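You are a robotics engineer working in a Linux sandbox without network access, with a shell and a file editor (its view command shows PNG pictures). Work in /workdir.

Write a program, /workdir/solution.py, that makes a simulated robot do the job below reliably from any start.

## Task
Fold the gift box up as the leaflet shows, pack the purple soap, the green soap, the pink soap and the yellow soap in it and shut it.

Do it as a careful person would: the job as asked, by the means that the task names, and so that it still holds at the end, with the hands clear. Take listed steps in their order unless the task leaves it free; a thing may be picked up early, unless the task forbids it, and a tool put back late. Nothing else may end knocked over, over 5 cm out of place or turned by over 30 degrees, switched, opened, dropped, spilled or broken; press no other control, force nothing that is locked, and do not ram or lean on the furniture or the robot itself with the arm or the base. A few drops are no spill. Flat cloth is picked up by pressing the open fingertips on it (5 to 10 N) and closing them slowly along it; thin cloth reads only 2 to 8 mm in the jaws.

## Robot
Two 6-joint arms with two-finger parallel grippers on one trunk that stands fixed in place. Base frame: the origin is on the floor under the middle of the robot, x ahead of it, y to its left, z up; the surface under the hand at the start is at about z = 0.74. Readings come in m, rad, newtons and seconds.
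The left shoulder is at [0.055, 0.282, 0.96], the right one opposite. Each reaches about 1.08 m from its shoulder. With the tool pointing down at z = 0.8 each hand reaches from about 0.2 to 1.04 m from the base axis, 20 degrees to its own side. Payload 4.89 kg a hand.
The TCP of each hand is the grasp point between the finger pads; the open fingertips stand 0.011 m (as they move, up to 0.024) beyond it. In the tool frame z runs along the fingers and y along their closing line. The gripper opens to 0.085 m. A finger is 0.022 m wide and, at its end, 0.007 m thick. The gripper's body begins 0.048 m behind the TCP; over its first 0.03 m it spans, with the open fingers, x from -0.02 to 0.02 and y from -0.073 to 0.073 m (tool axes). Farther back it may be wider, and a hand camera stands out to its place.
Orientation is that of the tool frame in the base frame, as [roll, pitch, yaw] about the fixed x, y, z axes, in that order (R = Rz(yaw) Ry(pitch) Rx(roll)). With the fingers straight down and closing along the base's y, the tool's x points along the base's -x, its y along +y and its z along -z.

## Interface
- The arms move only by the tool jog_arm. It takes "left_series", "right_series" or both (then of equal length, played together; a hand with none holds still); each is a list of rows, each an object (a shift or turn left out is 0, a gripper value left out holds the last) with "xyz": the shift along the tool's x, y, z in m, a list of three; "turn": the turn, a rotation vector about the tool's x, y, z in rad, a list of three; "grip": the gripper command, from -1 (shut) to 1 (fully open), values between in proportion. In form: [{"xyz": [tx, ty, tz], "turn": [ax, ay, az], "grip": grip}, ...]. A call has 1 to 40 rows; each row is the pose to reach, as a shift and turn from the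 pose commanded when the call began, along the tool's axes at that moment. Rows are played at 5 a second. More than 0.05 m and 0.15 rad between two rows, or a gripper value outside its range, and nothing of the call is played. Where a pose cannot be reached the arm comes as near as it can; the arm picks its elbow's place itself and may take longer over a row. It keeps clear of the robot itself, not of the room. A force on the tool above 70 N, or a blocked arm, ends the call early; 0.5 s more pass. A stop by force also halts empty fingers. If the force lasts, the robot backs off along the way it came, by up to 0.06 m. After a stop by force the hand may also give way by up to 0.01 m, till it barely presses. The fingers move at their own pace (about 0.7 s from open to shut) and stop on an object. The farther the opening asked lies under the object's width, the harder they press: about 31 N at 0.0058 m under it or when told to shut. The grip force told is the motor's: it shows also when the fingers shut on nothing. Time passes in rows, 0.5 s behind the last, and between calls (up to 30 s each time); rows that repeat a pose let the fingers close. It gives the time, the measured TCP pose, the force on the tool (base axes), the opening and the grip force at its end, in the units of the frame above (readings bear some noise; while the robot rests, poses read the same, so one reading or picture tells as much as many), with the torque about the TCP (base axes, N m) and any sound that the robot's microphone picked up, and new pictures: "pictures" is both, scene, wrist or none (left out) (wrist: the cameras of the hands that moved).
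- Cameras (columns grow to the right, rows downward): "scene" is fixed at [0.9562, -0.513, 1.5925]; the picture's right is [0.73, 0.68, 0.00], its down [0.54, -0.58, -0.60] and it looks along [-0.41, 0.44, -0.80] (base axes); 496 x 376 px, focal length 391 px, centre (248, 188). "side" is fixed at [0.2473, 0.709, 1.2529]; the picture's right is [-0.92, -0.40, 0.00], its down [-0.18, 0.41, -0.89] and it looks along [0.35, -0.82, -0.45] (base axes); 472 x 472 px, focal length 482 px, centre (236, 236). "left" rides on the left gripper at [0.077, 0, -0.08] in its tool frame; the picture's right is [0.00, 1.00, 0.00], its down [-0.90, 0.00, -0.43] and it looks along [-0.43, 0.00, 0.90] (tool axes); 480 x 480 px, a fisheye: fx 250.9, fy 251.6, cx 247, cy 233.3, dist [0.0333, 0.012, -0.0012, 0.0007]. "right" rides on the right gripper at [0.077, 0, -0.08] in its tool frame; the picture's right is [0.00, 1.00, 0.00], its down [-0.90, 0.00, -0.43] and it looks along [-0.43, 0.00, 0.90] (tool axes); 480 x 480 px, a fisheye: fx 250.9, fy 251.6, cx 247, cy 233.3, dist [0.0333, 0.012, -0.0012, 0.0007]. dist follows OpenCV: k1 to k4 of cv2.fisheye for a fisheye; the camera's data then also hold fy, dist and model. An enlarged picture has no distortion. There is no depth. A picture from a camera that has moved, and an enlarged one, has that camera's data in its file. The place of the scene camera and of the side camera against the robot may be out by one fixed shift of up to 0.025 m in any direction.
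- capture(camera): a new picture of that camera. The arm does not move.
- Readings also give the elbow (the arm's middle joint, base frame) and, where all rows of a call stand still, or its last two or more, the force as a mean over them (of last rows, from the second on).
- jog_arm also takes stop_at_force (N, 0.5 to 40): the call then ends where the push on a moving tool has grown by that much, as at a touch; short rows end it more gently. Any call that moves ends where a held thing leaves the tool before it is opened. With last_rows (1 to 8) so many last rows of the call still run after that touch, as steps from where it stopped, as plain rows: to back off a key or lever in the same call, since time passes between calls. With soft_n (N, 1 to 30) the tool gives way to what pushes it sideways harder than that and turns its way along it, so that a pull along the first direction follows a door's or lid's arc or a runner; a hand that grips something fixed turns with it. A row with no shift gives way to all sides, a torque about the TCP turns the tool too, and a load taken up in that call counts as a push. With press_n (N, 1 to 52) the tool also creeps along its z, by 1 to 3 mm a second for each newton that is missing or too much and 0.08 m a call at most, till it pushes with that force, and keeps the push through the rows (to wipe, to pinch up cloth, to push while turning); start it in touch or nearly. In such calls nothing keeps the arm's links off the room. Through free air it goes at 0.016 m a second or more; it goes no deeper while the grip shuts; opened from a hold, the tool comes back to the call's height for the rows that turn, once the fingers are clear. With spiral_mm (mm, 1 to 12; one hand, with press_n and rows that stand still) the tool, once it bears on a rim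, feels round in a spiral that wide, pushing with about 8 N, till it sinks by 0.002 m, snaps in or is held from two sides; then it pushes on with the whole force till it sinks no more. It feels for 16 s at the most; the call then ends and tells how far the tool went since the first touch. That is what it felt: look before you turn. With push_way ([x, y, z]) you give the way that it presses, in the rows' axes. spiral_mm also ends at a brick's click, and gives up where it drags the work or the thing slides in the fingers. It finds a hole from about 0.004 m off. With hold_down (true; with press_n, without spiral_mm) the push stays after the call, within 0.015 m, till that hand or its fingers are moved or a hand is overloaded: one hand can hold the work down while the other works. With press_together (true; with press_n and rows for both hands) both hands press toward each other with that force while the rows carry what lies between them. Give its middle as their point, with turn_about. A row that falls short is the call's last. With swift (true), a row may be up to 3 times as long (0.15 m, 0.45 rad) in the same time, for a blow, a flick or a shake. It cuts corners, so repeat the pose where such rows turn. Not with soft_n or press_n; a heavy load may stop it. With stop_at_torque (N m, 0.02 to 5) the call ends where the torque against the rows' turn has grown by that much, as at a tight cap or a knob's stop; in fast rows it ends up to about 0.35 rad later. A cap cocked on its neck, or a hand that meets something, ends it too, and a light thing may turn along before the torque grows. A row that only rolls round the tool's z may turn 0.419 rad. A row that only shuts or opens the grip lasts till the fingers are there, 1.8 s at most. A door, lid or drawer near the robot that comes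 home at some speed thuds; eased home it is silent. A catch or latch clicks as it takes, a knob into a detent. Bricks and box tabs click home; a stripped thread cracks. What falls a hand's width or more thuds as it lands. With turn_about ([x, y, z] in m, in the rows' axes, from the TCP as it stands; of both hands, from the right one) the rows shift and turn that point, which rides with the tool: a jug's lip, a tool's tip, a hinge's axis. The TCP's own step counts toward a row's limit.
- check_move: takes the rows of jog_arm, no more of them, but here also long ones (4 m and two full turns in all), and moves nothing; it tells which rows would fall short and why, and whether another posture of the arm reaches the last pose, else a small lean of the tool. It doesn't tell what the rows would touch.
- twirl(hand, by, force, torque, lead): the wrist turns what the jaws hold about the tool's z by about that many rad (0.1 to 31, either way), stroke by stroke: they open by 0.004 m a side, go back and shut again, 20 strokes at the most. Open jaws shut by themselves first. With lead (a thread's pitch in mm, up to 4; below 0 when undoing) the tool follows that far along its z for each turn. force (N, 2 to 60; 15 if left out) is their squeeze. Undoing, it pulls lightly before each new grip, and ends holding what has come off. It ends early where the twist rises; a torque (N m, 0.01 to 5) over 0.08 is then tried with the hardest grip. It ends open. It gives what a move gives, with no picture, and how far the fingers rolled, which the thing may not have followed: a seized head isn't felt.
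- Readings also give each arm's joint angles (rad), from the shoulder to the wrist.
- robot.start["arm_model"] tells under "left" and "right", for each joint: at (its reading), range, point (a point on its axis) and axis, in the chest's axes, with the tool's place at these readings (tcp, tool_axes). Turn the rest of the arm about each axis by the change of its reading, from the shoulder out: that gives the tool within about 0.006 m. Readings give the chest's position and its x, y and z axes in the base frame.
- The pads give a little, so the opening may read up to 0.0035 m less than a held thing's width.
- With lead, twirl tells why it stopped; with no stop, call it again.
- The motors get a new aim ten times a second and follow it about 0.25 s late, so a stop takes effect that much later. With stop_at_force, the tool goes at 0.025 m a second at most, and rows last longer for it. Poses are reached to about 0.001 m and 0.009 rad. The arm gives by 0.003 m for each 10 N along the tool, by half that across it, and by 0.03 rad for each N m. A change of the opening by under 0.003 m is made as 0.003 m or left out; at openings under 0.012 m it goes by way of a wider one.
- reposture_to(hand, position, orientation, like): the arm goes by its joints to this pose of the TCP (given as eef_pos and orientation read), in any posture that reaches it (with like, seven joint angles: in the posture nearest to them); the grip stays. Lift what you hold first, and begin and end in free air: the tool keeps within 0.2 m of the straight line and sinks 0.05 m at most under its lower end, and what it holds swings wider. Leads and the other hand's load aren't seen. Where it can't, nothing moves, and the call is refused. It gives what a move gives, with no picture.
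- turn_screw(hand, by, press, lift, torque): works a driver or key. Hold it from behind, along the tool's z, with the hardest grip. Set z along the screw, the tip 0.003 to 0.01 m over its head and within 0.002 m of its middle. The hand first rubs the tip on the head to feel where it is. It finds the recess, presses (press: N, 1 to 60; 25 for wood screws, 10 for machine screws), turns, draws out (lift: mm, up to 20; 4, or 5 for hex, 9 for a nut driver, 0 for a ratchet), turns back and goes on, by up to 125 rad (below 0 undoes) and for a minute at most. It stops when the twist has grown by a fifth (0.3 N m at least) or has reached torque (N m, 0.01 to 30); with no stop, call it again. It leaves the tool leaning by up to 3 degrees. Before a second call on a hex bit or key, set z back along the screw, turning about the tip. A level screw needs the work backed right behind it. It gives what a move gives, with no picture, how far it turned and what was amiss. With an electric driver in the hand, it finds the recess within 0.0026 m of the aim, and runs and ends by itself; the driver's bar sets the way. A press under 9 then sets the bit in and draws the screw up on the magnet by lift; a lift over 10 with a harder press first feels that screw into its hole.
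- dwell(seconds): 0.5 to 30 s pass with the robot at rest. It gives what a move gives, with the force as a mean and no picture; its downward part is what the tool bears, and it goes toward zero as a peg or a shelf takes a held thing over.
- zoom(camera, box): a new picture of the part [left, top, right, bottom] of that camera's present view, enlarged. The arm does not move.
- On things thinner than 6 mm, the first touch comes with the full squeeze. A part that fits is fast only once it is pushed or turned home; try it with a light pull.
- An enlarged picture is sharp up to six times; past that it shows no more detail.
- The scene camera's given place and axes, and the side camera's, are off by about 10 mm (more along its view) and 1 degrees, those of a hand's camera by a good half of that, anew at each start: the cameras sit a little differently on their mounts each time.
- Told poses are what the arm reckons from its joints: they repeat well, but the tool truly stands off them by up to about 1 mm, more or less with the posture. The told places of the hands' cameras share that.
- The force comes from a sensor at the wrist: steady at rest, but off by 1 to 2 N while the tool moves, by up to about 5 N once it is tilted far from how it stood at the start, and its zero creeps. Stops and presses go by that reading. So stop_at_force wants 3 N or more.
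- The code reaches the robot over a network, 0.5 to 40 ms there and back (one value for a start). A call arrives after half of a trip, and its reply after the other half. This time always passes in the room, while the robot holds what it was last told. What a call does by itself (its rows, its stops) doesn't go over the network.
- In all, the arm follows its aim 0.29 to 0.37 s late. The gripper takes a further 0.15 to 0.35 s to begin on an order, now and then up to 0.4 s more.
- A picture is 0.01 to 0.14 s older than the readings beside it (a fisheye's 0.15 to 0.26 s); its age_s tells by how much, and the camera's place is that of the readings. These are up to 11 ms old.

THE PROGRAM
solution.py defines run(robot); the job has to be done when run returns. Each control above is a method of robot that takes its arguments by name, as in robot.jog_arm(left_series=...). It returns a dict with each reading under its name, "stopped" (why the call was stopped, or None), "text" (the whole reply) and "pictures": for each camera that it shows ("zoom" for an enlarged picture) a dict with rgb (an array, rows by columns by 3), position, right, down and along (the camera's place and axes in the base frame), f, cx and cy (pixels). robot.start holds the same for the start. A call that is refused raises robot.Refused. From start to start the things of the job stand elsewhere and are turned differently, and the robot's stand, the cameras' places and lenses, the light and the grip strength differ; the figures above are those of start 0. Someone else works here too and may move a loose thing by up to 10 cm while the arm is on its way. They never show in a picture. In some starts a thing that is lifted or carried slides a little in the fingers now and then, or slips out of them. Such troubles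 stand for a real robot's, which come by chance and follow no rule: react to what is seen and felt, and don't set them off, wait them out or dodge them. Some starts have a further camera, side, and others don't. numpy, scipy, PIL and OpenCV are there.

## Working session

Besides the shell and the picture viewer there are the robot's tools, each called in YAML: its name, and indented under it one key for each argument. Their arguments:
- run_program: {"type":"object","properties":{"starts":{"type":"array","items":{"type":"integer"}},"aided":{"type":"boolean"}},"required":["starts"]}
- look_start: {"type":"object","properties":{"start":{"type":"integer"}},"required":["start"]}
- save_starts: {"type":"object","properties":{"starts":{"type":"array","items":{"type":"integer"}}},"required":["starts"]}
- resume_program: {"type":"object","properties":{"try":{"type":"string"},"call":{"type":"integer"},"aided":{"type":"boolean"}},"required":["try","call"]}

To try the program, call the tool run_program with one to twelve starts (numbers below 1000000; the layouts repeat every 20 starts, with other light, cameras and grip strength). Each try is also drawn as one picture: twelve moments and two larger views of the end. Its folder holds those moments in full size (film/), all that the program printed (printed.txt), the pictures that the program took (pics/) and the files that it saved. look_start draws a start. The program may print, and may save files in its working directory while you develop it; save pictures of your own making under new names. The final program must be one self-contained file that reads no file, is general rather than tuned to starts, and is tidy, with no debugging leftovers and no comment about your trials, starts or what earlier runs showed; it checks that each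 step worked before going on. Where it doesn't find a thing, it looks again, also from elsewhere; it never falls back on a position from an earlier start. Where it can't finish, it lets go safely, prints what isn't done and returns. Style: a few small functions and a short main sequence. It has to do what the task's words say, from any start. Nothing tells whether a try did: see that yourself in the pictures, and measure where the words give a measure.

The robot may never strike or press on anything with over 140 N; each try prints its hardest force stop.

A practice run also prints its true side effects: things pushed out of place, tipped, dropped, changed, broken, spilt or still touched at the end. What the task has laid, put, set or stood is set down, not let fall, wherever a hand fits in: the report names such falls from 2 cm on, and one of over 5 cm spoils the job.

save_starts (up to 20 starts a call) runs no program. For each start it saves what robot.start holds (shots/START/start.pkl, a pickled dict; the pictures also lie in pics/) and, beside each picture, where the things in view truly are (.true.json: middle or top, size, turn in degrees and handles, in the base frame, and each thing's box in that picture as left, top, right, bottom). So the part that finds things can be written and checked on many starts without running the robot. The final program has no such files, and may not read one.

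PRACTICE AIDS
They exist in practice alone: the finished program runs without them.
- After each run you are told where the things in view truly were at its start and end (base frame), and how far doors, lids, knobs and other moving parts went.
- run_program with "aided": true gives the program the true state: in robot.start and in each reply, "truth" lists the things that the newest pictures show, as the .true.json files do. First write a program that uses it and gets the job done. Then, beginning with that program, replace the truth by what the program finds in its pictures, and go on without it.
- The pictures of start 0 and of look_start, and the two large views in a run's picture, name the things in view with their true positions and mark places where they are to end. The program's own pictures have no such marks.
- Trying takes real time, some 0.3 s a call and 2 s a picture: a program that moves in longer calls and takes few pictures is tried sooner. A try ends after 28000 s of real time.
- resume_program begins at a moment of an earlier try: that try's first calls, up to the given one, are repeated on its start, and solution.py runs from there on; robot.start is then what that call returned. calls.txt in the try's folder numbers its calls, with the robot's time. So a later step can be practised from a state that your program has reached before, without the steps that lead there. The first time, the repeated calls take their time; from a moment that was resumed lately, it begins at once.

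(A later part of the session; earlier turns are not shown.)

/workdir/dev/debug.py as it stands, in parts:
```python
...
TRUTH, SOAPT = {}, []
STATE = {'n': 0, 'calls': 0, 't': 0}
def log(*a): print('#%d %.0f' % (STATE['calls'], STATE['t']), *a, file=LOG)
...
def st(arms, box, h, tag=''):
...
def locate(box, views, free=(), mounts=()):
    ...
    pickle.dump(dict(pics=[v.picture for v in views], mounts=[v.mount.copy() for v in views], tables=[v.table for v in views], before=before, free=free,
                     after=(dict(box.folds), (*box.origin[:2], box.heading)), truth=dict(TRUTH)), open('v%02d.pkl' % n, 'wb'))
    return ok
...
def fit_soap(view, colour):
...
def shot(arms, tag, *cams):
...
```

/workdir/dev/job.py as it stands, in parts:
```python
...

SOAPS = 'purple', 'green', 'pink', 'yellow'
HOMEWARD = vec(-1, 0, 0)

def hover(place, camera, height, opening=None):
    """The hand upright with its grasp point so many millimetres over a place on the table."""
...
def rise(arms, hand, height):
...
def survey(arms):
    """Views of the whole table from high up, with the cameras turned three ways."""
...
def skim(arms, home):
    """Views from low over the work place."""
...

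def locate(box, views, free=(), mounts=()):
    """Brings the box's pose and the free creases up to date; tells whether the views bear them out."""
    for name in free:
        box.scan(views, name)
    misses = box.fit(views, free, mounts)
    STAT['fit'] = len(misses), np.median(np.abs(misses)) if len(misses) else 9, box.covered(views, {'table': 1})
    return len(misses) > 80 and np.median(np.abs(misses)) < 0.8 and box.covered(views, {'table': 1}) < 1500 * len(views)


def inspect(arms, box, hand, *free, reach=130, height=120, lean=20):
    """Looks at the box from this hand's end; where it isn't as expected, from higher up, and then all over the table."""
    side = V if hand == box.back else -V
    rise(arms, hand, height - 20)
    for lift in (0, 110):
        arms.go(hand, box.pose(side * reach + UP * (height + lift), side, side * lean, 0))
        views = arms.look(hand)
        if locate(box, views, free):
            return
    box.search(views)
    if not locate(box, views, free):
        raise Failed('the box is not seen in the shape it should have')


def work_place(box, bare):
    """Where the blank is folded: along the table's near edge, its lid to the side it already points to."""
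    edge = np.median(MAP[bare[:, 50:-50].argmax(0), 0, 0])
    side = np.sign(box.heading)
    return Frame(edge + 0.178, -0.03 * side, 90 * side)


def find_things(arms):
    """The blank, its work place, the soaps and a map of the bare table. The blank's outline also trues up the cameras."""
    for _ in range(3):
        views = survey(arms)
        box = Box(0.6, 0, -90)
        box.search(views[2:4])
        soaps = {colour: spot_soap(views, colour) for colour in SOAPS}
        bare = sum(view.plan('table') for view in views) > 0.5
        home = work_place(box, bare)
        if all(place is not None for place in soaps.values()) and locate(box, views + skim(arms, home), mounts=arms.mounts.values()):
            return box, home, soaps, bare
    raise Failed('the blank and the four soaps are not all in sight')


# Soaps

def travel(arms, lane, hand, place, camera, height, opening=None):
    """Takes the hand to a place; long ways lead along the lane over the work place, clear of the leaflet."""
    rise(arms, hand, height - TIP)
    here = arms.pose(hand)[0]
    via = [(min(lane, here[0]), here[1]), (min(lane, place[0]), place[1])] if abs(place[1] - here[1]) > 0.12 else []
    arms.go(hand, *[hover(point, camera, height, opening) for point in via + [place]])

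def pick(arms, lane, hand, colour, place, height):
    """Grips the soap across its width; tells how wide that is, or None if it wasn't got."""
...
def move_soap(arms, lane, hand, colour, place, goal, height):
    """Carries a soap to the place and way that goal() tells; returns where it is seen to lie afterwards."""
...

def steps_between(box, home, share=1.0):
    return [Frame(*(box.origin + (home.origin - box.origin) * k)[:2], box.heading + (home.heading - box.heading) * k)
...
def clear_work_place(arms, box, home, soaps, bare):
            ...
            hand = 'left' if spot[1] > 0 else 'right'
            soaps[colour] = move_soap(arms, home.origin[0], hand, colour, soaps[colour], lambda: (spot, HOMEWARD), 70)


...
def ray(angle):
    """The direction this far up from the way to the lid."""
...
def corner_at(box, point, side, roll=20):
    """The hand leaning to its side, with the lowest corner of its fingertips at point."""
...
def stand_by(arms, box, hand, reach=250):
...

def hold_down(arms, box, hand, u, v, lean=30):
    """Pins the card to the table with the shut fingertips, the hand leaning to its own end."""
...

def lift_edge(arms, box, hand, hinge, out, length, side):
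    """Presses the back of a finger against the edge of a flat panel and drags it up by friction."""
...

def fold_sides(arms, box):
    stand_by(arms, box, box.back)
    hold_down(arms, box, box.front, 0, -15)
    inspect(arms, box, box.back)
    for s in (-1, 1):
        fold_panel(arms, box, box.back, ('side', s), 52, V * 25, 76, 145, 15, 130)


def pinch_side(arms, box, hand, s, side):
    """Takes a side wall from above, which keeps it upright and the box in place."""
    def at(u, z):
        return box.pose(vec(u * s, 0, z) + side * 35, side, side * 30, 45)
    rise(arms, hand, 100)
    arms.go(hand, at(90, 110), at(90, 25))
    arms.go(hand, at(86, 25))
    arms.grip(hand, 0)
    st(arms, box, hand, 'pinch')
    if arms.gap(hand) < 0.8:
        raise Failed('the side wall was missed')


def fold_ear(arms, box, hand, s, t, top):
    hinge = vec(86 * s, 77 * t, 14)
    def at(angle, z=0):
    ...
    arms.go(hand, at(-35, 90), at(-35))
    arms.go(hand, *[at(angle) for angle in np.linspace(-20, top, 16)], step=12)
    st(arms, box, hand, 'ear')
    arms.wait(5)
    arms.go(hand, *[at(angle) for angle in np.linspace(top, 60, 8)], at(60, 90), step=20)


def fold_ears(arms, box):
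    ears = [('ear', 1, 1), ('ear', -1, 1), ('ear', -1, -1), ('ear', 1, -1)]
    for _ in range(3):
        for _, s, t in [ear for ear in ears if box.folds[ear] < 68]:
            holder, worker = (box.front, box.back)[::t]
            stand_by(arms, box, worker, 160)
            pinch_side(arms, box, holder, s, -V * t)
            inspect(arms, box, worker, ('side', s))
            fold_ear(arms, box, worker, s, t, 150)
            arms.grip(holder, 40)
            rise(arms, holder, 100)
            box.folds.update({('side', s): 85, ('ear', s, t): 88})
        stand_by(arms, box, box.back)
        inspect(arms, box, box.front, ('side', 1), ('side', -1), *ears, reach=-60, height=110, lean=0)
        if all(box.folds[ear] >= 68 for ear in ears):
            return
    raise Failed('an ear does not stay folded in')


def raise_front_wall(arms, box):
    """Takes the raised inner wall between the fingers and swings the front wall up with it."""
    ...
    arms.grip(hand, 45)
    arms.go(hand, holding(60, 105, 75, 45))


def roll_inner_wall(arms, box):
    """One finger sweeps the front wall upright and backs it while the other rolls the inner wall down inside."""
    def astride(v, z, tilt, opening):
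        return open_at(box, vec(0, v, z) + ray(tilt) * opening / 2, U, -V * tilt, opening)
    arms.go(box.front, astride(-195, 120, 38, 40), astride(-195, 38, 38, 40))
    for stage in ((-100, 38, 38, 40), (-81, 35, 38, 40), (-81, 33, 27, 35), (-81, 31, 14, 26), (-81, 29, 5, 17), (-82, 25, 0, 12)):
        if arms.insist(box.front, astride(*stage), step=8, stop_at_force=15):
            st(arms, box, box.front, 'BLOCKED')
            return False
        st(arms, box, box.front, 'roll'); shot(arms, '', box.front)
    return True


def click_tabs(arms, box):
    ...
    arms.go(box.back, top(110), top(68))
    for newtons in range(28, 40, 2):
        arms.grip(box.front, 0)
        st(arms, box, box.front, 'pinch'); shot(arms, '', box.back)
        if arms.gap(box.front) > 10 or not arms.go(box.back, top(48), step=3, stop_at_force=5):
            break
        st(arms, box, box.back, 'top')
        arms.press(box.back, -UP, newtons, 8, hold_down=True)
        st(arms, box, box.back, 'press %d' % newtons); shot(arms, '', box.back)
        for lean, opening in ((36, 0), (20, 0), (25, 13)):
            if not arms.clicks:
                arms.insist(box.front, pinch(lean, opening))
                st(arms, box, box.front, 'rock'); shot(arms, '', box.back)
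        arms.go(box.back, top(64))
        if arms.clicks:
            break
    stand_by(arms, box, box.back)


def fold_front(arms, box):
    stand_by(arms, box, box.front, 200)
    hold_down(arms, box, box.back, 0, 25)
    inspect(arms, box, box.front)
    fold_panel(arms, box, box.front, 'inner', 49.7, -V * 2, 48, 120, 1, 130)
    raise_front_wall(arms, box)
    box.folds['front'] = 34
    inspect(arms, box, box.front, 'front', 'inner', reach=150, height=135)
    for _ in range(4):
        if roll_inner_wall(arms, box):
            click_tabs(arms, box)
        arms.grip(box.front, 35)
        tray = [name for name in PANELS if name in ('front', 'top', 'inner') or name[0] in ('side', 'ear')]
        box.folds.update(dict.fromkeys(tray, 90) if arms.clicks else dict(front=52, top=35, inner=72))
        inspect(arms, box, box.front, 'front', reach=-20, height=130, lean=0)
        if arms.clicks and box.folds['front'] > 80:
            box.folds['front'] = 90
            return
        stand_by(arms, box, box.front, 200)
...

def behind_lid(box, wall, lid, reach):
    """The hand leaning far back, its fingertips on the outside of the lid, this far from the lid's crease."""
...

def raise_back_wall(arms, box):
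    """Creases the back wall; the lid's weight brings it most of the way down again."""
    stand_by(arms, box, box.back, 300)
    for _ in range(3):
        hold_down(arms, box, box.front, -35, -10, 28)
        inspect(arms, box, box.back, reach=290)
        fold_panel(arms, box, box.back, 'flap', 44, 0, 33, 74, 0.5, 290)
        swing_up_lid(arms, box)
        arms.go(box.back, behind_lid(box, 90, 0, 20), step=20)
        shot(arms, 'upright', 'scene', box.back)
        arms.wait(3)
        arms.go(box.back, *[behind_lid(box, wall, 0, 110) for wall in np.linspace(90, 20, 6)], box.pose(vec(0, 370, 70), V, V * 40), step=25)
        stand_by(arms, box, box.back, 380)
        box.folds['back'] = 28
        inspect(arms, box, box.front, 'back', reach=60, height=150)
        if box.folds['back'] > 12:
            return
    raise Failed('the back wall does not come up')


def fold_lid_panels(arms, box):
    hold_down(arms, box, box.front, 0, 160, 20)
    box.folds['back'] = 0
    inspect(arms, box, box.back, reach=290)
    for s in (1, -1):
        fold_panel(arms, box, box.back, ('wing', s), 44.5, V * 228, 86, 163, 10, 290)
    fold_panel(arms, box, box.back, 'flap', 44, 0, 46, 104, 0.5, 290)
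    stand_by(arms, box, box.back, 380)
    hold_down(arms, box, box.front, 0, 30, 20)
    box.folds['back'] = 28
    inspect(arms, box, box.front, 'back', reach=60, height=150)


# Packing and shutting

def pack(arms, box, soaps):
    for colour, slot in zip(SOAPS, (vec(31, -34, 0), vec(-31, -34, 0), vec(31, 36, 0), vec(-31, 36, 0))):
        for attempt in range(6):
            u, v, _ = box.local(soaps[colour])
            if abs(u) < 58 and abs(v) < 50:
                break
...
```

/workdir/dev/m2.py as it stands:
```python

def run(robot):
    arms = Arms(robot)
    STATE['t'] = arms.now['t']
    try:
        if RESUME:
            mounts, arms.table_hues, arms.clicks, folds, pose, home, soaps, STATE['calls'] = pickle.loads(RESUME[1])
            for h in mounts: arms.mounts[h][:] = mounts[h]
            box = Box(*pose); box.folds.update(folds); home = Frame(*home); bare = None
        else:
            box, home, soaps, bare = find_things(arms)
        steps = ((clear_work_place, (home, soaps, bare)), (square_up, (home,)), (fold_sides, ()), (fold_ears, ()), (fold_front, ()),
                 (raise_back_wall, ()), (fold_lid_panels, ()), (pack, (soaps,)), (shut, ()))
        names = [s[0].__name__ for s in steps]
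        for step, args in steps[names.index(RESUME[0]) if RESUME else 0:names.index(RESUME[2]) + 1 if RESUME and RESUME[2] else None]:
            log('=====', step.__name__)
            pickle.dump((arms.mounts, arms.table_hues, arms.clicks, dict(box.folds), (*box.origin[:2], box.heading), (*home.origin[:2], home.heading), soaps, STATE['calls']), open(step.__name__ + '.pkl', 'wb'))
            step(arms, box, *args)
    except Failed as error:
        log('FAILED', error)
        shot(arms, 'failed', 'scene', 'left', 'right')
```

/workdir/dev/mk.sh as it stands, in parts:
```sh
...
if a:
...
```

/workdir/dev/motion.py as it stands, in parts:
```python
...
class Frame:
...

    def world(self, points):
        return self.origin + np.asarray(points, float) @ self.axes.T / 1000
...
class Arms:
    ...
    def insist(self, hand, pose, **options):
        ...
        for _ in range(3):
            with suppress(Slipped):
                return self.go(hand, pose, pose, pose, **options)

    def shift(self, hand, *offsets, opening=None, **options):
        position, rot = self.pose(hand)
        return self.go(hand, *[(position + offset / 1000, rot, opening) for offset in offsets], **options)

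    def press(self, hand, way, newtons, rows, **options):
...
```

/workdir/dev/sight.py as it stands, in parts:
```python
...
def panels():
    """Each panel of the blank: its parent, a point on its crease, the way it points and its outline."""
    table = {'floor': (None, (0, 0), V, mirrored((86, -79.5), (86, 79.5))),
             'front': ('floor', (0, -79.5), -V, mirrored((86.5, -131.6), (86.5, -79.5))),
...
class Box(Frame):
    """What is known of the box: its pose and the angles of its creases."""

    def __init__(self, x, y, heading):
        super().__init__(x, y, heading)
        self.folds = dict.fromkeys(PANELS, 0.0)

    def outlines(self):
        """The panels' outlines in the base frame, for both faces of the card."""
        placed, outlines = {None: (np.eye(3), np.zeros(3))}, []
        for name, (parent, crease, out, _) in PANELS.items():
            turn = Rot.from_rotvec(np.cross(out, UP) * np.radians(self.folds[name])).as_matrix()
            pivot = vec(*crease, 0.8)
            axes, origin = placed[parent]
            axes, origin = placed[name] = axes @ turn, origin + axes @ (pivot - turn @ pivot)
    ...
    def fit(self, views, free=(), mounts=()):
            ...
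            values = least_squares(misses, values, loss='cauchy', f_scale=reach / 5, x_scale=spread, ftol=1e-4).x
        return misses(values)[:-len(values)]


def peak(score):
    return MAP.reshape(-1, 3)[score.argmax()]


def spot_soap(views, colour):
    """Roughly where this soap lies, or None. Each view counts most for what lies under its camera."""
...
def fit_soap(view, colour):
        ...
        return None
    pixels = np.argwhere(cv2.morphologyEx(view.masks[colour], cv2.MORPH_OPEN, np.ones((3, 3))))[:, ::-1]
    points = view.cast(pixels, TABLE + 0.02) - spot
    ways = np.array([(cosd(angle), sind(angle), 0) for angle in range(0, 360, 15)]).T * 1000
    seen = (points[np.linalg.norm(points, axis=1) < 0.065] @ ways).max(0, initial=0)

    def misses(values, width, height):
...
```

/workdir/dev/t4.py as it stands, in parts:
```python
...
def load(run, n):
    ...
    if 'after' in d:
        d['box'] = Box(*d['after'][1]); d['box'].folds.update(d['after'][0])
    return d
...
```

View /workdir/runs/039_start16/film.png

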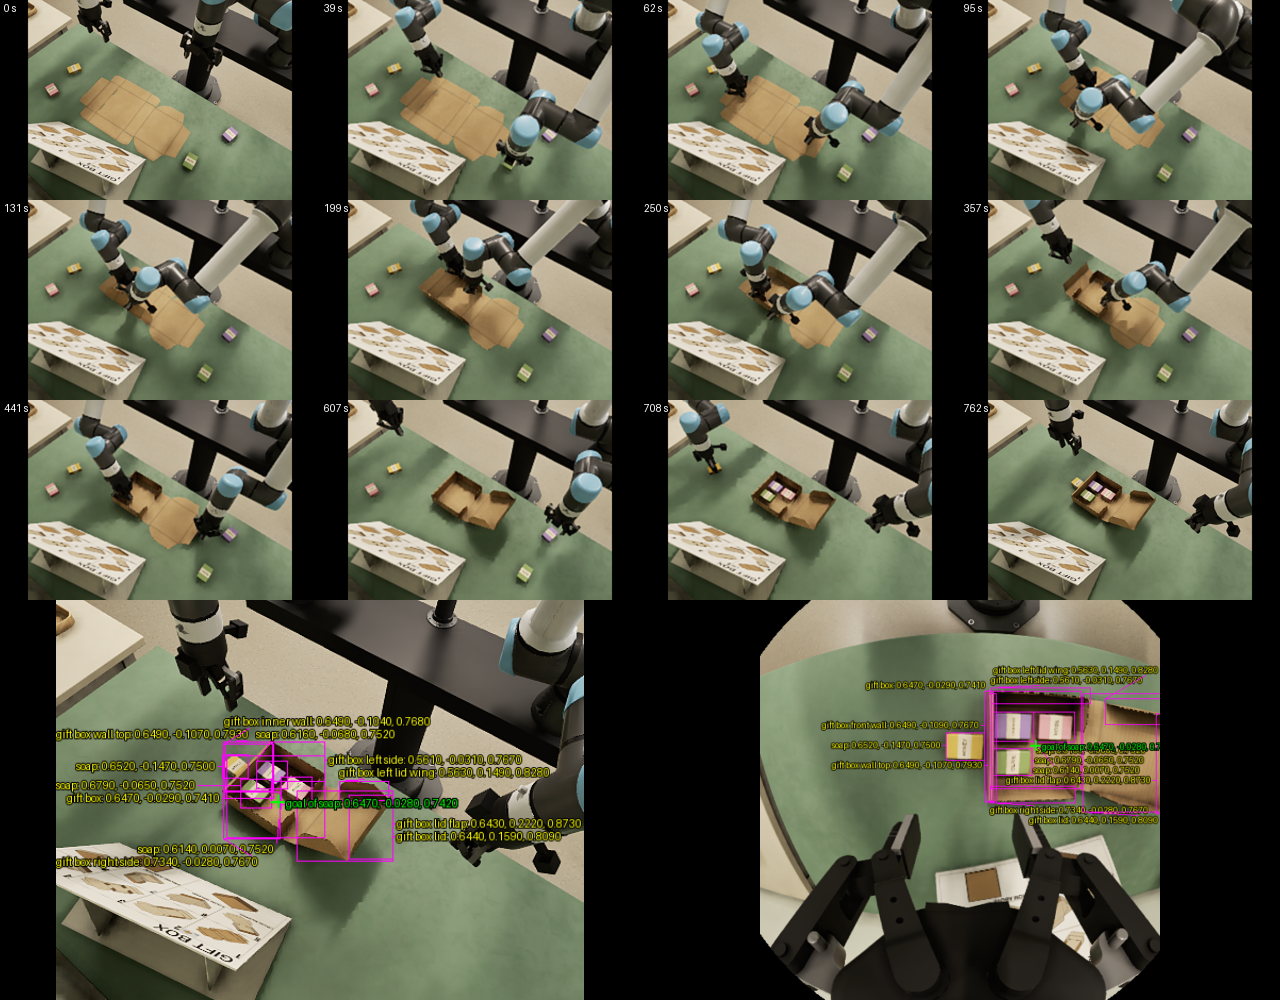

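```bash
cd /workdir/dev; cat > t8.py <<'P'
from t4 import *
ims = []
for a in sys.argv[1:]:
    run, n = a.split(':'); d = load(run, int(n)); v = d['views'][0]
    im = v.picture['rgb'][..., ::-1].copy(); m = im.copy(); m[v.masks[d['colour']] > 0] = (255, 0, 255)
    ims.append(np.vstack([im[:330], m[:330]])); print(a, fit_soap(v, d['colour']), STAT.get('soap'))
cv2.imwrite('t.png', np.hstack(ims))
P
python3 t8.py 039_start16:45 039_start16:49 035_start4:22
```

```text
039_start16:45 None 7.227237695163994
039_start16:49 None 6.8824085588827115
035_start4:22 None 5.315973581908414
```

View /workdir/dev/t.png

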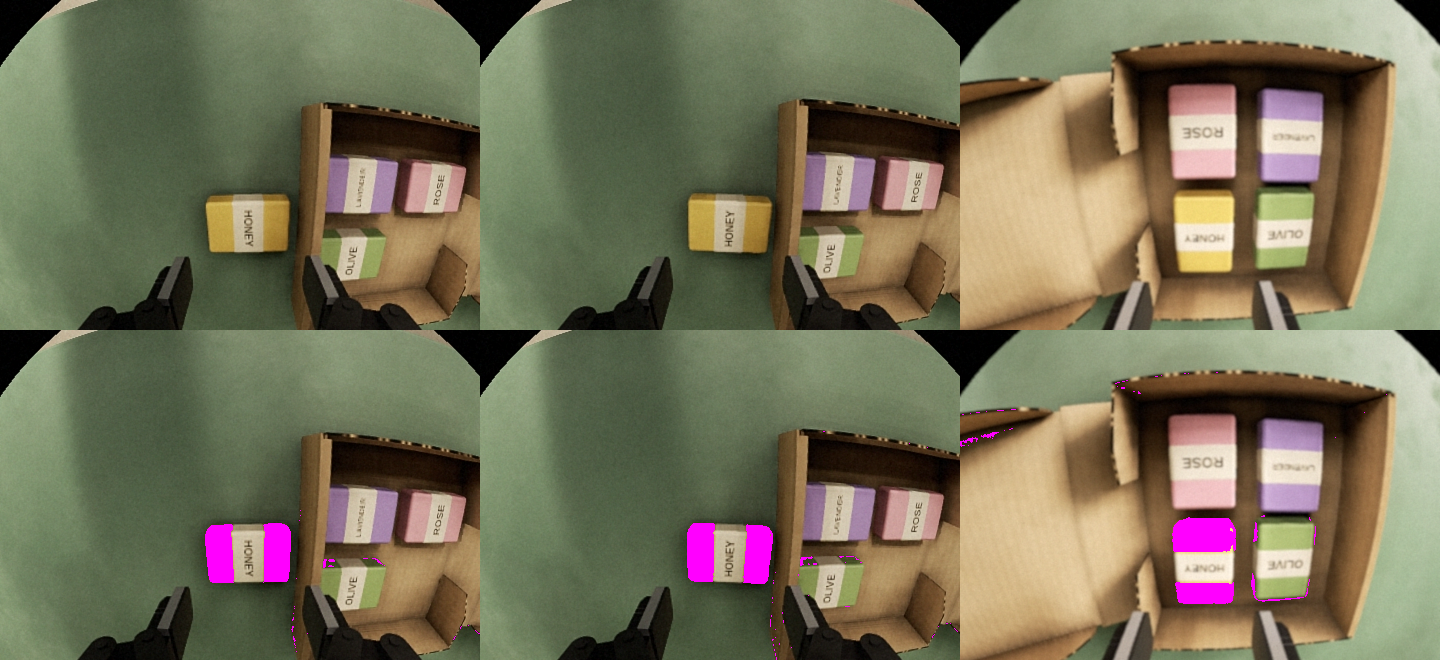

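```bash
cd /workdir; python3 - <<'P'
s=open('dev/sight.py').read()
s=s.replace('''    pixels = np.argwhere(cv2.morphologyEx(view.masks[colour], cv2.MORPH_OPEN, np.ones((3, 3))))[:, ::-1]
    points = view.cast(pixels, TABLE + 0.02) - spot
    ways = np.array([(cosd(angle), sind(angle), 0) for angle in range(0, 360, 15)]).T * 1000
    seen = (points[np.linalg.norm(points, axis=1) < 0.065] @ ways).max(0, initial=0)
''','''    patches = cv2.connectedComponents(cv2.morphologyEx(np.uint8(view.masks[colour]), cv2.MORPH_OPEN, np.ones((4, 4), np.uint8), anchor=(1, 1)))[1]
    points = view.cast(np.argwhere(patches)[:, ::-1], TABLE + 0.02) - spot
    near = np.linalg.norm(points, axis=1) < 0.065
    labels = patches[patches > 0][near]
    sizes = np.bincount(labels)[labels]
    ways = np.array([(cosd(angle), sind(angle), 0) for angle in range(0, 360, 15)]).T * 1000
    seen = (points[near][sizes > 0.15 * sizes.max(initial=0)] @ ways).max(0, initial=0)
'''.replace("np.ones((4, 4), np.uint8), anchor=(1, 1))","np.ones((5, 5)))"))
s=s.replace('''    """What is known of the box: its pose and the angles of its creases."""''','''    """What is known of the box: its pose, the angles of its creases, and whether it is rocked back onto its lid."""''')
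s=s.replace('''        self.folds = dict.fromkeys(PANELS, 0.0)
''','''        self.folds = dict.fromkeys(PANELS, 0.0)
        self.rocked = False
''')
s=s.replace('''        placed, outlines = {None: (np.eye(3), np.zeros(3))}, []
        for name, (parent, crease, out, _) in PANELS.items():
            turn = Rot.from_rotvec(np.cross(out, UP) * np.radians(self.folds[name])).as_matrix()
''','''        placed, outlines = {None: (np.eye(3), np.zeros(3))}, []
        angles = {**self.folds, 'floor': self.folds['back'] * self.rocked}
        for name, (parent, crease, out, _) in PANELS.items():
            turn = Rot.from_rotvec(np.cross(out, UP) * np.radians(angles[name])).as_matrix()
''')
s=s.replace("'floor': (None, (0, 0), V, mirrored","'floor': (None, (0, 79.5), -V, mirrored")
s=s.replace('''def peak(score):''','''def peak(score):''')
s=s.replace('''        return misses(values)[:-len(values)]
''','''        return misses(values)[:-len(values)]

    def elbow_room(self, place, way, width):
        """How far fingers that close along this way, on a thing of this width, keep from the walls."""
        u, v, _ = np.abs(self.local(place + np.outer((-1, 0, 1), way) * (width / 2 + 37) / 1000)).T
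        outside = np.maximum(u - 86, v - 80)
        return min(outside * np.sign(outside[1])) if self.folds['top'] else np.inf
''')
open('dev/sight.py','w').write(s)

j=open('dev/job.py').read()
def between(a,b,new):
    global j
    i=j.index(a); k=j.index(b,i) if b else len(j)
    j=j[:i]+new+j[k:]
between('def locate(','def work_place','''def locate(box, views, free=(), mounts=()):
    """Brings the box's pose and the free creases up to date, provided that the views bear them out."""
    pose, folds = (*box.origin[:2], box.heading), dict(box.folds)
    for name in free:
        box.scan(views, name)
    misses = box.fit(views, free, mounts)
    STAT['fit'] = len(misses), np.median(np.abs(misses)) if len(misses) else 9, box.covered(views, {'table': 1})
    if len(misses) > 70 and np.median(np.abs(misses)) < 0.8 and box.covered(views, {'table': 1}) < 1500 * len(views):
        return True
    box.put(*pose)
    box.folds = folds
    return False


def inspect(arms, box, hand, *free, reach=130, height=120, lean=20):
    """Looks at the box from this hand's end; where it isn't as expected, from higher up, and then all over the table."""
    side = box.side(hand)
    rise(arms, hand, height - 20)
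    for lift in (0, 110):
        arms.go(hand, box.pose(side * reach + UP * (height + lift), side, side * lean, 0))
        views = arms.look(hand)
        if locate(box, views, free):
            return
    pose = *box.origin[:2], box.heading
    box.search(views)
    if not locate(box, views, free):
        box.put(*pose)
        raise Failed('the box is not seen in the shape it should have')


''')
between('def pick(','def steps_between','''def pick(arms, box, hand, colour, place):
    """Grips the soap across its width, or its length where a wall is in the way; tells how much is held, or None."""
    way = HOMEWARD
    for _ in range(5):
        arms.go(hand, hover(place, way, 95, 62))
        soap = fit_soap(*arms.look(hand), colour)
        if soap is None:
            return None
        middle, along, width = soap
        across = np.cross(UP, along)
        if box.elbow_room(middle, across, width) < min(-6, box.elbow_room(middle, along, 62)):
            along, width = across, 62
        centred = np.linalg.norm(middle - place) < 0.01 and abs(along @ way) > 0.97
        place, way = middle, along * np.sign(along @ (way + HOMEWARD))
        if centred:
            arms.go(hand, hover(place, way, 70, width + 16))
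            if not arms.go(hand, hover(place, way, 28.5), stop_at_force=6):
                arms.grip(hand, 0)
                if abs(arms.gap(hand) - width) < 5:
                    return width
            arms.grip(hand, width + 16)
    return None


def set_down(arms, hand, place, camera, width):
    arms.go(hand, hover(place, camera, 88))
    arms.go(hand, hover(place, camera, 24), stop_at_force=4)
    arms.grip(hand, width + 7)


def find_again(arms, hand, colour):
    """Where the soap lies now: looked for under the hand, from higher up, and then all over the table."""
    rise(arms, hand, 90)
    soap = fit_soap(*arms.look(hand), colour)
    if soap:
        return soap[0]
    rise(arms, hand, 240)
    place = spot_soap(arms.look(hand), colour)
    if place is None:
        place = spot_soap(survey(arms), colour)
    if place is None:
        raise Failed(f'the {colour} soap is not in sight')
    return place


''')
j=j.replace('''            soaps[colour] = move_soap(arms, home.origin[0], hand, colour, soaps[colour], lambda: (spot, HOMEWARD), 70)
''','''            with suppress(Slipped):
                travel(arms, home, hand, soaps[colour], HOMEWARD, 95, 62)
                if width := pick(arms, box, hand, colour, soaps[colour]):
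                    travel(arms, home, hand, spot, HOMEWARD, 70)
                    set_down(arms, hand, spot, HOMEWARD, width)
            soaps[colour] = find_again(arms, hand, colour)
''')
j=j.replace("def travel(arms, lane, hand,","def travel(arms, home, hand,").replace('''    here = arms.pose(hand)[0]
    via''','''    here, lane = arms.pose(hand)[0], home.origin[0]
    via''')
j=j.replace("    side = V if hand == box.back else -V\n","    side = box.side(hand)\n")
between('def hold_down(','def lift_edge','''def hold_down(arms, box, hand, u, v, lean):
    """Presses the card to the table with the shut fingertips, the hand leaning to its own end."""
    side = box.side(hand)
    def at(z):
        return box.pose(vec(u, v, z) + side * max(z, 0) / 3, side, side * lean, 0)
    rise(arms, hand, 110)
    arms.go(hand, at(130), at(70))
    if not arms.go(hand, at(0), at(-4), stop_at_force=5) or box.local(arms.tip(hand))[2] > 20:
        raise Failed('the table was not felt under the card')
    arms.press(hand, -UP, 25, 6, hold_down=True)
    st(arms, box, hand, 'hold')


def pin(arms, box, holder, u, v, lean, *free, reach=130):
    """One hand holds the card down; the other looks whether that is at the right spot."""
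    worker = box.other(holder)
    stand_by(arms, box, worker, reach + 90)
    hold_down(arms, box, holder, u, v, lean)
    inspect(arms, box, worker, *free, reach=reach)
    if np.hypot(*(box.local(arms.tip(holder))[:2] - (u, v))) > 15:
        raise Failed('the box has moved')


''')
between('def fold_sides(','def pinch_side','''def fold_sides(arms, box):
    pin(arms, box, box.front, 0, -15, 30, *SIDES)
    for side in SIDES:
        fold_panel(arms, box, box.back, side, 52, V * 25, 76, 145, 15, 130)


''')
between('def fold_ears(','def raise_front_wall','''def fold_ears(arms, box):
    for _, s, t in [ear for ear in EARS if box.folds[ear] < 68]:
        holder, worker = (box.front, box.back)[::t]
        stand_by(arms, box, worker, 160)
        pinch_side(arms, box, holder, s)
        inspect(arms, box, worker, ('side', s))
        fold_ear(arms, box, worker, s, t)
        arms.grip(holder, 40)
        rise(arms, holder, 100)
        box.folds.update({('side', s): 85, ('ear', s, t): 88})
    stand_by(arms, box, box.back)
    inspect(arms, box, box.front, *SIDES, *EARS, reach=-60, height=110, lean=0)
    if any(box.folds[ear] < 68 for ear in EARS):
        raise Failed('an ear does not stay folded in')


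''')
j=j.replace('''def pinch_side(arms, box, hand, s, side):
    """Takes a side wall from above, which keeps it upright and the box in place."""
''','''def pinch_side(arms, box, hand, s):
    """Takes a side wall from above, which keeps it upright and the box in place."""
    side = box.side(hand)
''')
j=j.replace('''    arms.go(hand, at(90, 110), at(90, 25))
    arms.go(hand, at(86, 25))
    arms.grip(hand, 0)
    st(arms, box, hand, 'pinch')
    if arms.gap(hand) < 0.8:
        raise''','''    arms.go(hand, at(90, 110), at(90, 70))
    if not arms.go(hand, at(90, 25), at(86, 25), stop_at_force=10):
        arms.grip(hand, 0)
    st(arms, box, hand, 'pinch')
    if not 0.8 < arms.gap(hand) < 5:
        inspect(arms, box, hand, ('side', s))
        raise''')
j=j.replace('''def fold_ear(arms, box, hand, s, t, top):
''','''def fold_ear(arms, box, hand, s, t):
    """Sweeps an ear round its upright crease, well past square."""
''').replace("np.linspace(-20, top, 16)","np.linspace(-20, 150, 16)").replace("np.linspace(top, 60, 8)","np.linspace(150, 60, 8)")
j=j.replace('''    arms.go(hand, holding(60, 105, 75, 45))
''','''    arms.go(hand, holding(60, 105, 75, 45))
    box.folds['front'] = 32
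    inspect(arms, box, hand, 'front', 'inner', reach=150, height=135)
    if box.folds['front'] < 18:
        raise Failed('the front wall does not come up')
''')
j=j.replace('''    arms.go(box.front, astride(-195, 120, 38, 40), astride(-195, 38, 38, 40))
''','''    arms.go(box.front, astride(-195, 120, 38, 40), astride(-195, 38, 38, 40))
    box.folds.update(front=52, top=35, inner=72)
''')
j=j.replace('''            st(arms, box, box.front, 'BLOCKED')
            return False
        st(arms, box, box.front, 'roll'); shot(arms, '', box.front)
    return True
''','''            raise Failed('the inner wall does not roll in')
''')
between('''    for newtons in range(28, 40, 2):''','def behind_lid','''    for newtons in range(28, 40, 2):
        arms.grip(box.front, 0)
        st(arms, box, box.front, 'pinch')
        if arms.gap(box.front) > 10 or not arms.go(box.back, top(48), step=3, stop_at_force=5):
            break
        arms.press(box.back, -UP, newtons, 8, hold_down=True)
        st(arms, box, box.back, 'press %d' % newtons)
        for lean, opening in ((36, 0), (20, 0), (25, 13)):
            arms.insist(box.front, pinch(lean, opening))
        arms.go(box.back, top(64))
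        if arms.clicks:
            break
    stand_by(arms, box, box.back)
    arms.grip(box.front, 35)


def fold_front(arms, box):
    if not arms.clicks:
        pin(arms, box, box.back, 0, 25, 30, 'front', 'inner')
        if box.folds['front'] < 18:
            fold_panel(arms, box, box.front, 'inner', 49.7, -V * 2, 48, 120, 1, 130)
            raise_front_wall(arms, box)
        roll_inner_wall(arms, box)
        click_tabs(arms, box)
    if not arms.clicks:
        raise Failed('the tabs of the front wall do not click home')
    box.folds.update(dict.fromkeys(['front', 'top', 'inner', *SIDES, *EARS], 90))
    inspect(arms, box, box.front, 'front', reach=-20, height=130, lean=0)
    if box.folds['front'] < 80:
        arms.clicks = 0
        box.folds.update(top=35, inner=72)
        raise Failed('the front wall does not stay up')
    box.folds['front'] = 90


''')
between('def raise_back_wall(',None,'''def raise_back_wall(arms, box):
    """Creases the back wall; the lid's weight brings it most of the way down again."""
    pin(arms, box, box.front, -35, -10, 28, 'flap', reach=290)
    fold_panel(arms, box, box.back, 'flap', 44, 0, 35, 74, 0.5, 290)
    swing_up_lid(arms, box)
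    arms.go(box.back, behind_lid(box, 90, 0, 20), step=20)
    arms.wait(3)
    arms.go(box.back, *[behind_lid(box, wall, 0, 110) for wall in np.linspace(90, 20, 6)],
            box.pose(vec(0, 370, 70), V, V * 40), step=25)
    stand_by(arms, box, box.back, 380)
    box.folds['back'] = 32
    inspect(arms, box, box.front, 'back', reach=60, height=150)
    if box.folds['back'] < 12:
        raise Failed('the back wall does not come up')


def fold_lid_panels(arms, box):
    """Folds the wings and the flap with the lid held on the table, then sets the box on its floor again."""
    box.rocked, box.folds['back'] = True, 26
    pin(arms, box, box.front, 0, 160, 20, 'back', *WINGS, reach=290)
    for wing in WINGS:
        fold_panel(arms, box, box.back, wing, 44.5, V * 228, 87, 159, 10, 290)
    fold_panel(arms, box, box.back, 'flap', 44, 0, 49, 104, 0.5, 290)
    stand_by(arms, box, box.back, 380)
    hold_down(arms, box, box.front, 0, 30, 20)
    box.rocked = False
    inspect(arms, box, box.front, 'back', reach=60, height=150)


# Packing and shutting

def pack_soap(arms, box, colour, place, slot):
    """One try to set a soap in its slot; tells which hand was used and whether it got that far."""
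    hand, height = (box.back, 215) if box.local(place)[1] > 100 else (box.front, 115)
    camera, aside = box.axes @ box.side(hand), box.world(-V * 170)
    rise(arms, box.other(hand), 230)
    stand_by(arms, box, box.other(hand), 380)
    with suppress(Slipped):
        travel(arms, box, hand, place, HOMEWARD, height, 62)
        width = pick(arms, box, hand, colour, place)
        if width and width < 50:
            travel(arms, box, hand, box.world(box.side(hand) * 35), camera, height)
            inspect(arms, box, hand, reach=35, height=100, lean=0)
            set_down(arms, hand, box.world(slot), box.axes @ box.side(hand), width)
            return hand, True
        if width:
            travel(arms, box, hand, aside, HOMEWARD, height)
            set_down(arms, hand, aside, HOMEWARD, width)
    return hand, False


def pack(arms, box, soaps):
    """Packs the soaps that are still out. One that fell into the box is taken up again, if it can be."""
    for colour in list(soaps):
        for attempt in range(8):
            hand, placed = pack_soap(arms, box, colour, soaps[colour], SLOTS[colour])
            soaps[colour] = find_again(arms, hand, colour)
            log('packed', colour, placed, box.local(soaps[colour]), angles())
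            if np.all(np.abs(box.local(soaps[colour])[:2]) < (64, 58)) and (placed or attempt > 3):
                del soaps[colour]
                break
        else:
            raise Failed(f'the {colour} soap is not in the box')


def close_lid(arms, box):
    """The back hand swings the lid over and then backs the box, while the front hand tucks in the flap."""
    front, back = box.front, box.back
    def on_flap(lid, flap, reach=24):
        point = vec(0, 79.5, 53) + 151.9 * ray(90 + lid) + reach * ray(90 + lid + flap) + 0.8 * ray(lid + flap)
        return box.pose(point - 11 * ray(22), -V, -V * 22, 0)
    def backstop(v, z):
        return corner_at(box, vec(0, v + 19, z - 11), V, 30)
    arms.go(front, box.pose(vec(0, -170, 170), -V, -V * 22, 0))
    swing_up_lid(arms, box)
    arms.go(back, *[behind_lid(box, 90, lid, 100) for lid in np.linspace(0, 62, 6)], step=15)
    shot(arms, 'swung', front)
    arms.go(front, on_flap(62, 0, 50), *[on_flap(62, flap) for flap in (20, 45, 72)], step=10)
    arms.go(back, box.pose(vec(0, 40, 150), V, V * 40, 0), backstop(115, 110), backstop(110, 42), step=25)
    arms.go(back, backstop(80.5, 42), step=6)
    shot(arms, 'backstop', front)
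    arms.go(front, *[on_flap(*stage) for stage in ((63, 90), (64, 105), (68, 105), (72, 105), (75, 105), (78, 104))], step=4)
    shot(arms, 'tucked', front)
    arms.shift(front, box.axes @ vec(0, -20, 3), box.axes @ vec(0, -20, 60), step=8)
    arms.go(front, box.pose(vec(0, -55, 115), -V, -V * 10, 0))
    if not arms.go(front, box.pose(vec(0, -55, 56.5), -V, -V * 10, 0), stop_at_force=10):
        arms.wait(10)
    st(arms, box, front, 'top')
    arms.shift(front, UP * 100, step=10)
    arms.shift(back, box.axes @ vec(0, 25, 0), box.axes @ vec(0, 25, 100), step=10)


def shut(arms, box):
    rise(arms, box.back, 230)
    stand_by(arms, box, box.back, 380)
    inspect(arms, box, box.front, 'back', 'lid', reach=60, height=150)
    if box.folds['lid'] < 84:
        close_lid(arms, box)
    stand_by(arms, box, box.front, 280)
    arms.wait(5)
    box.folds.update(back=88, lid=90, flap=88)
    inspect(arms, box, box.back, 'lid')
    if box.folds['lid'] < 84:
        box.folds.update(lid=60, flap=55)
        raise Failed('the lid does not stay shut')


# The job

def let_go(arms):
    """Puts down a soap that is still held, frees any card and lifts both hands clear."""
    for hand in HANDS:
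        with suppress(Failed, arms.robot.Refused):
            if arms.gap(hand) > 17 and arms.now[hand + '_grasp_force'] > 10:
                arms.shift(hand, UP * 1000 * (TABLE - arms.tip(hand)[2]), stop_at_force=4)
        with suppress(Failed, arms.robot.Refused):
            arms.grip(hand, max(35, arms.gap(hand) + 12))
            rise(arms, hand, 230)


def persevere(arms, step, *things):
    """Does a step; after a mishap the hands let go and it is taken up again from what is then seen."""
    for tries_left in (3, 2, 1, 0):
        try:
            return step(arms, *things)
        except (Failed, arms.robot.Refused) as trouble:
            log('TROUBLE', trouble); shot(arms, 'trouble', 'scene', 'left', 'right')
            let_go(arms)
            if not tries_left:
                raise Failed(f'{step.__name__.replace("_", " ")}: {trouble}')
''')
j=j.replace('''SOAPS = 'purple', 'green', 'pink', 'yellow'
''','''SLOTS = {'purple': vec(31, -34, 0), 'green': vec(-31, -34, 0), 'pink': vec(31, 36, 0), 'yellow': vec(-31, 36, 0)}
SOAPS = list(SLOTS)
SIDES = ('side', -1), ('side', 1)
EARS = ('ear', 1, 1), ('ear', -1, 1), ('ear', -1, -1), ('ear', 1, -1)
WINGS = ('wing', 1), ('wing', -1)
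''')
between('def find_things(','# Soaps','''def find_things(arms):
    """The blank, its work place, the soaps and a map of the bare table. The blank's outline also trues up the cameras."""
    for mount in arms.mounts.values():
        mount[:] = 0
    views = survey(arms)
    box = Box(0.6, 0, -90)
    box.search(views[2:4])
    soaps = {colour: spot_soap(views, colour) for colour in SOAPS}
    bare = sum(view.plan('table') for view in views) > 0.5
    home = work_place(box, bare)
    if any(place is None for place in soaps.values()) or not locate(box, views + skim(arms, home), mounts=arms.mounts.values()):
        raise Failed('the blank and the four soaps are not all in sight')
    return box, home, soaps, bare


''')
open('dev/job.py','w').write(j)

m=open('dev/motion.py').read()
m=m.replace('''    def world(self, points):''','''    def other(self, hand):
        return self.front if hand == self.back else self.back

    def side(self, hand):
        """The way to this hand's end."""
        return V if hand == self.back else -V

    def world(self, points):''')
open('dev/motion.py','w').write(m)

open('dev/m2.py','w').write('''

def run(robot):
    arms = Arms(robot)
    STATE['t'] = arms.now['t']
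    try:
        if RESUME:
            mounts, arms.table_hues, arms.clicks, folds, pose, home, soaps, STATE['calls'] = pickle.loads(RESUME[1])
            for h in mounts: arms.mounts[h][:] = mounts[h]
            box = Box(*pose); box.folds.update(folds); home = Frame(*home); bare = None
        else:
            box, home, soaps, bare = persevere(arms, find_things)
        steps = ((clear_work_place, (home, soaps, bare)), (square_up, (home,)), (fold_sides, ()), (fold_ears, ()), (fold_front, ()),
                 (raise_back_wall, ()), (fold_lid_panels, ()), (pack, (soaps,)), (shut, ()))
        names = [s[0].__name__ for s in steps]
        for step, args in steps[names.index(RESUME[0]) if RESUME else 0:names.index(RESUME[2]) + 1 if RESUME and RESUME[2] else None]:
            log('=====', step.__name__)
            pickle.dump((arms.mounts, arms.table_hues, arms.clicks, dict(box.folds), (*box.origin[:2], box.heading), (*home.origin[:2], home.heading), soaps, STATE['calls']), open(step.__name__ + '.pkl', 'wb'))
            persevere(arms, step, box, *args)
        let_go(arms)
        log('DONE')
    except Failed as error:
        log('FAILED', error)
''')
d=open('dev/debug.py').read()
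d=d.replace("truth=dict(TRUTH)), open","truth=dict(TRUTH), rocked=box.rocked), open")
open('dev/debug.py','w').write(d)
t=open('dev/t4.py').read()
t=t.replace("d['box'].folds.update(d['after'][0])","d['box'].folds.update(d['after'][0]); d['box'].rocked = d.get('rocked', False)")
open('dev/t4.py','w').write(t)
P
dev/mk.sh; python3 -m pyflakes solution.py 2>&1 | head; cd dev; python3 t8.py 039_start16:45 039_start16:49 035_start4:22 035_start4:20; cat > t9.py <<'P'
from t4 import *
import glob, re
bad = 0; errs = []
for f in sorted(glob.glob('/workdir/runs/039_start*/v*.pkl')):
    d = pickle.load(open(f, 'rb'))
    if 'colour' not in d: continue
    s = fit_soap(View(d['pics'][0], d['mounts'][0], d['tables'][0]), d['colour'])
    if s is None: print('NONE', f, STAT.get('soap')); continue
    t = min(d['truth'], key=lambda t: np.hypot(*(s[0][:2] - t['centre'][:2])))
    errs.append((np.hypot(*(s[0][:2] - t['centre'][:2])) * 1000, abs((np.degrees(np.arctan2(s[1][1], s[1][0])) - t['yaw'] + 90) % 180 - 90), STAT['soap'], s[2]))
errs = np.array(errs); print(len(errs), errs.mean(0), errs.max(0), errs.min(0))
P
python3 t9.py
```

```text
python3.13: No module named pyflakes
039_start16:45 (array([ 0.65, -0.15,  0.74]), array([-0.03,  1.  ,  0.  ]), 42) 0.3317464059328884
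039_start16:49 (array([ 0.65, -0.15,  0.74]), array([0.06, 1.  , 0.  ]), 42) 0.34001233660783925
035_start4:22 (array([0.69, 0.  , 0.74]), array([1.  , 0.07, 0.  ]), 42) 0.6734136760326913
035_start4:20 (array([ 0.61, -0.  ,  0.74]), array([1.  , 0.05, 0.  ]), 42) 0.629926770904327
140 [ 2.44  0.69  0.63 41.84] [20.28  4.47  2.37 42.  ] [ 0.15  0.    0.21 20.  ]
```

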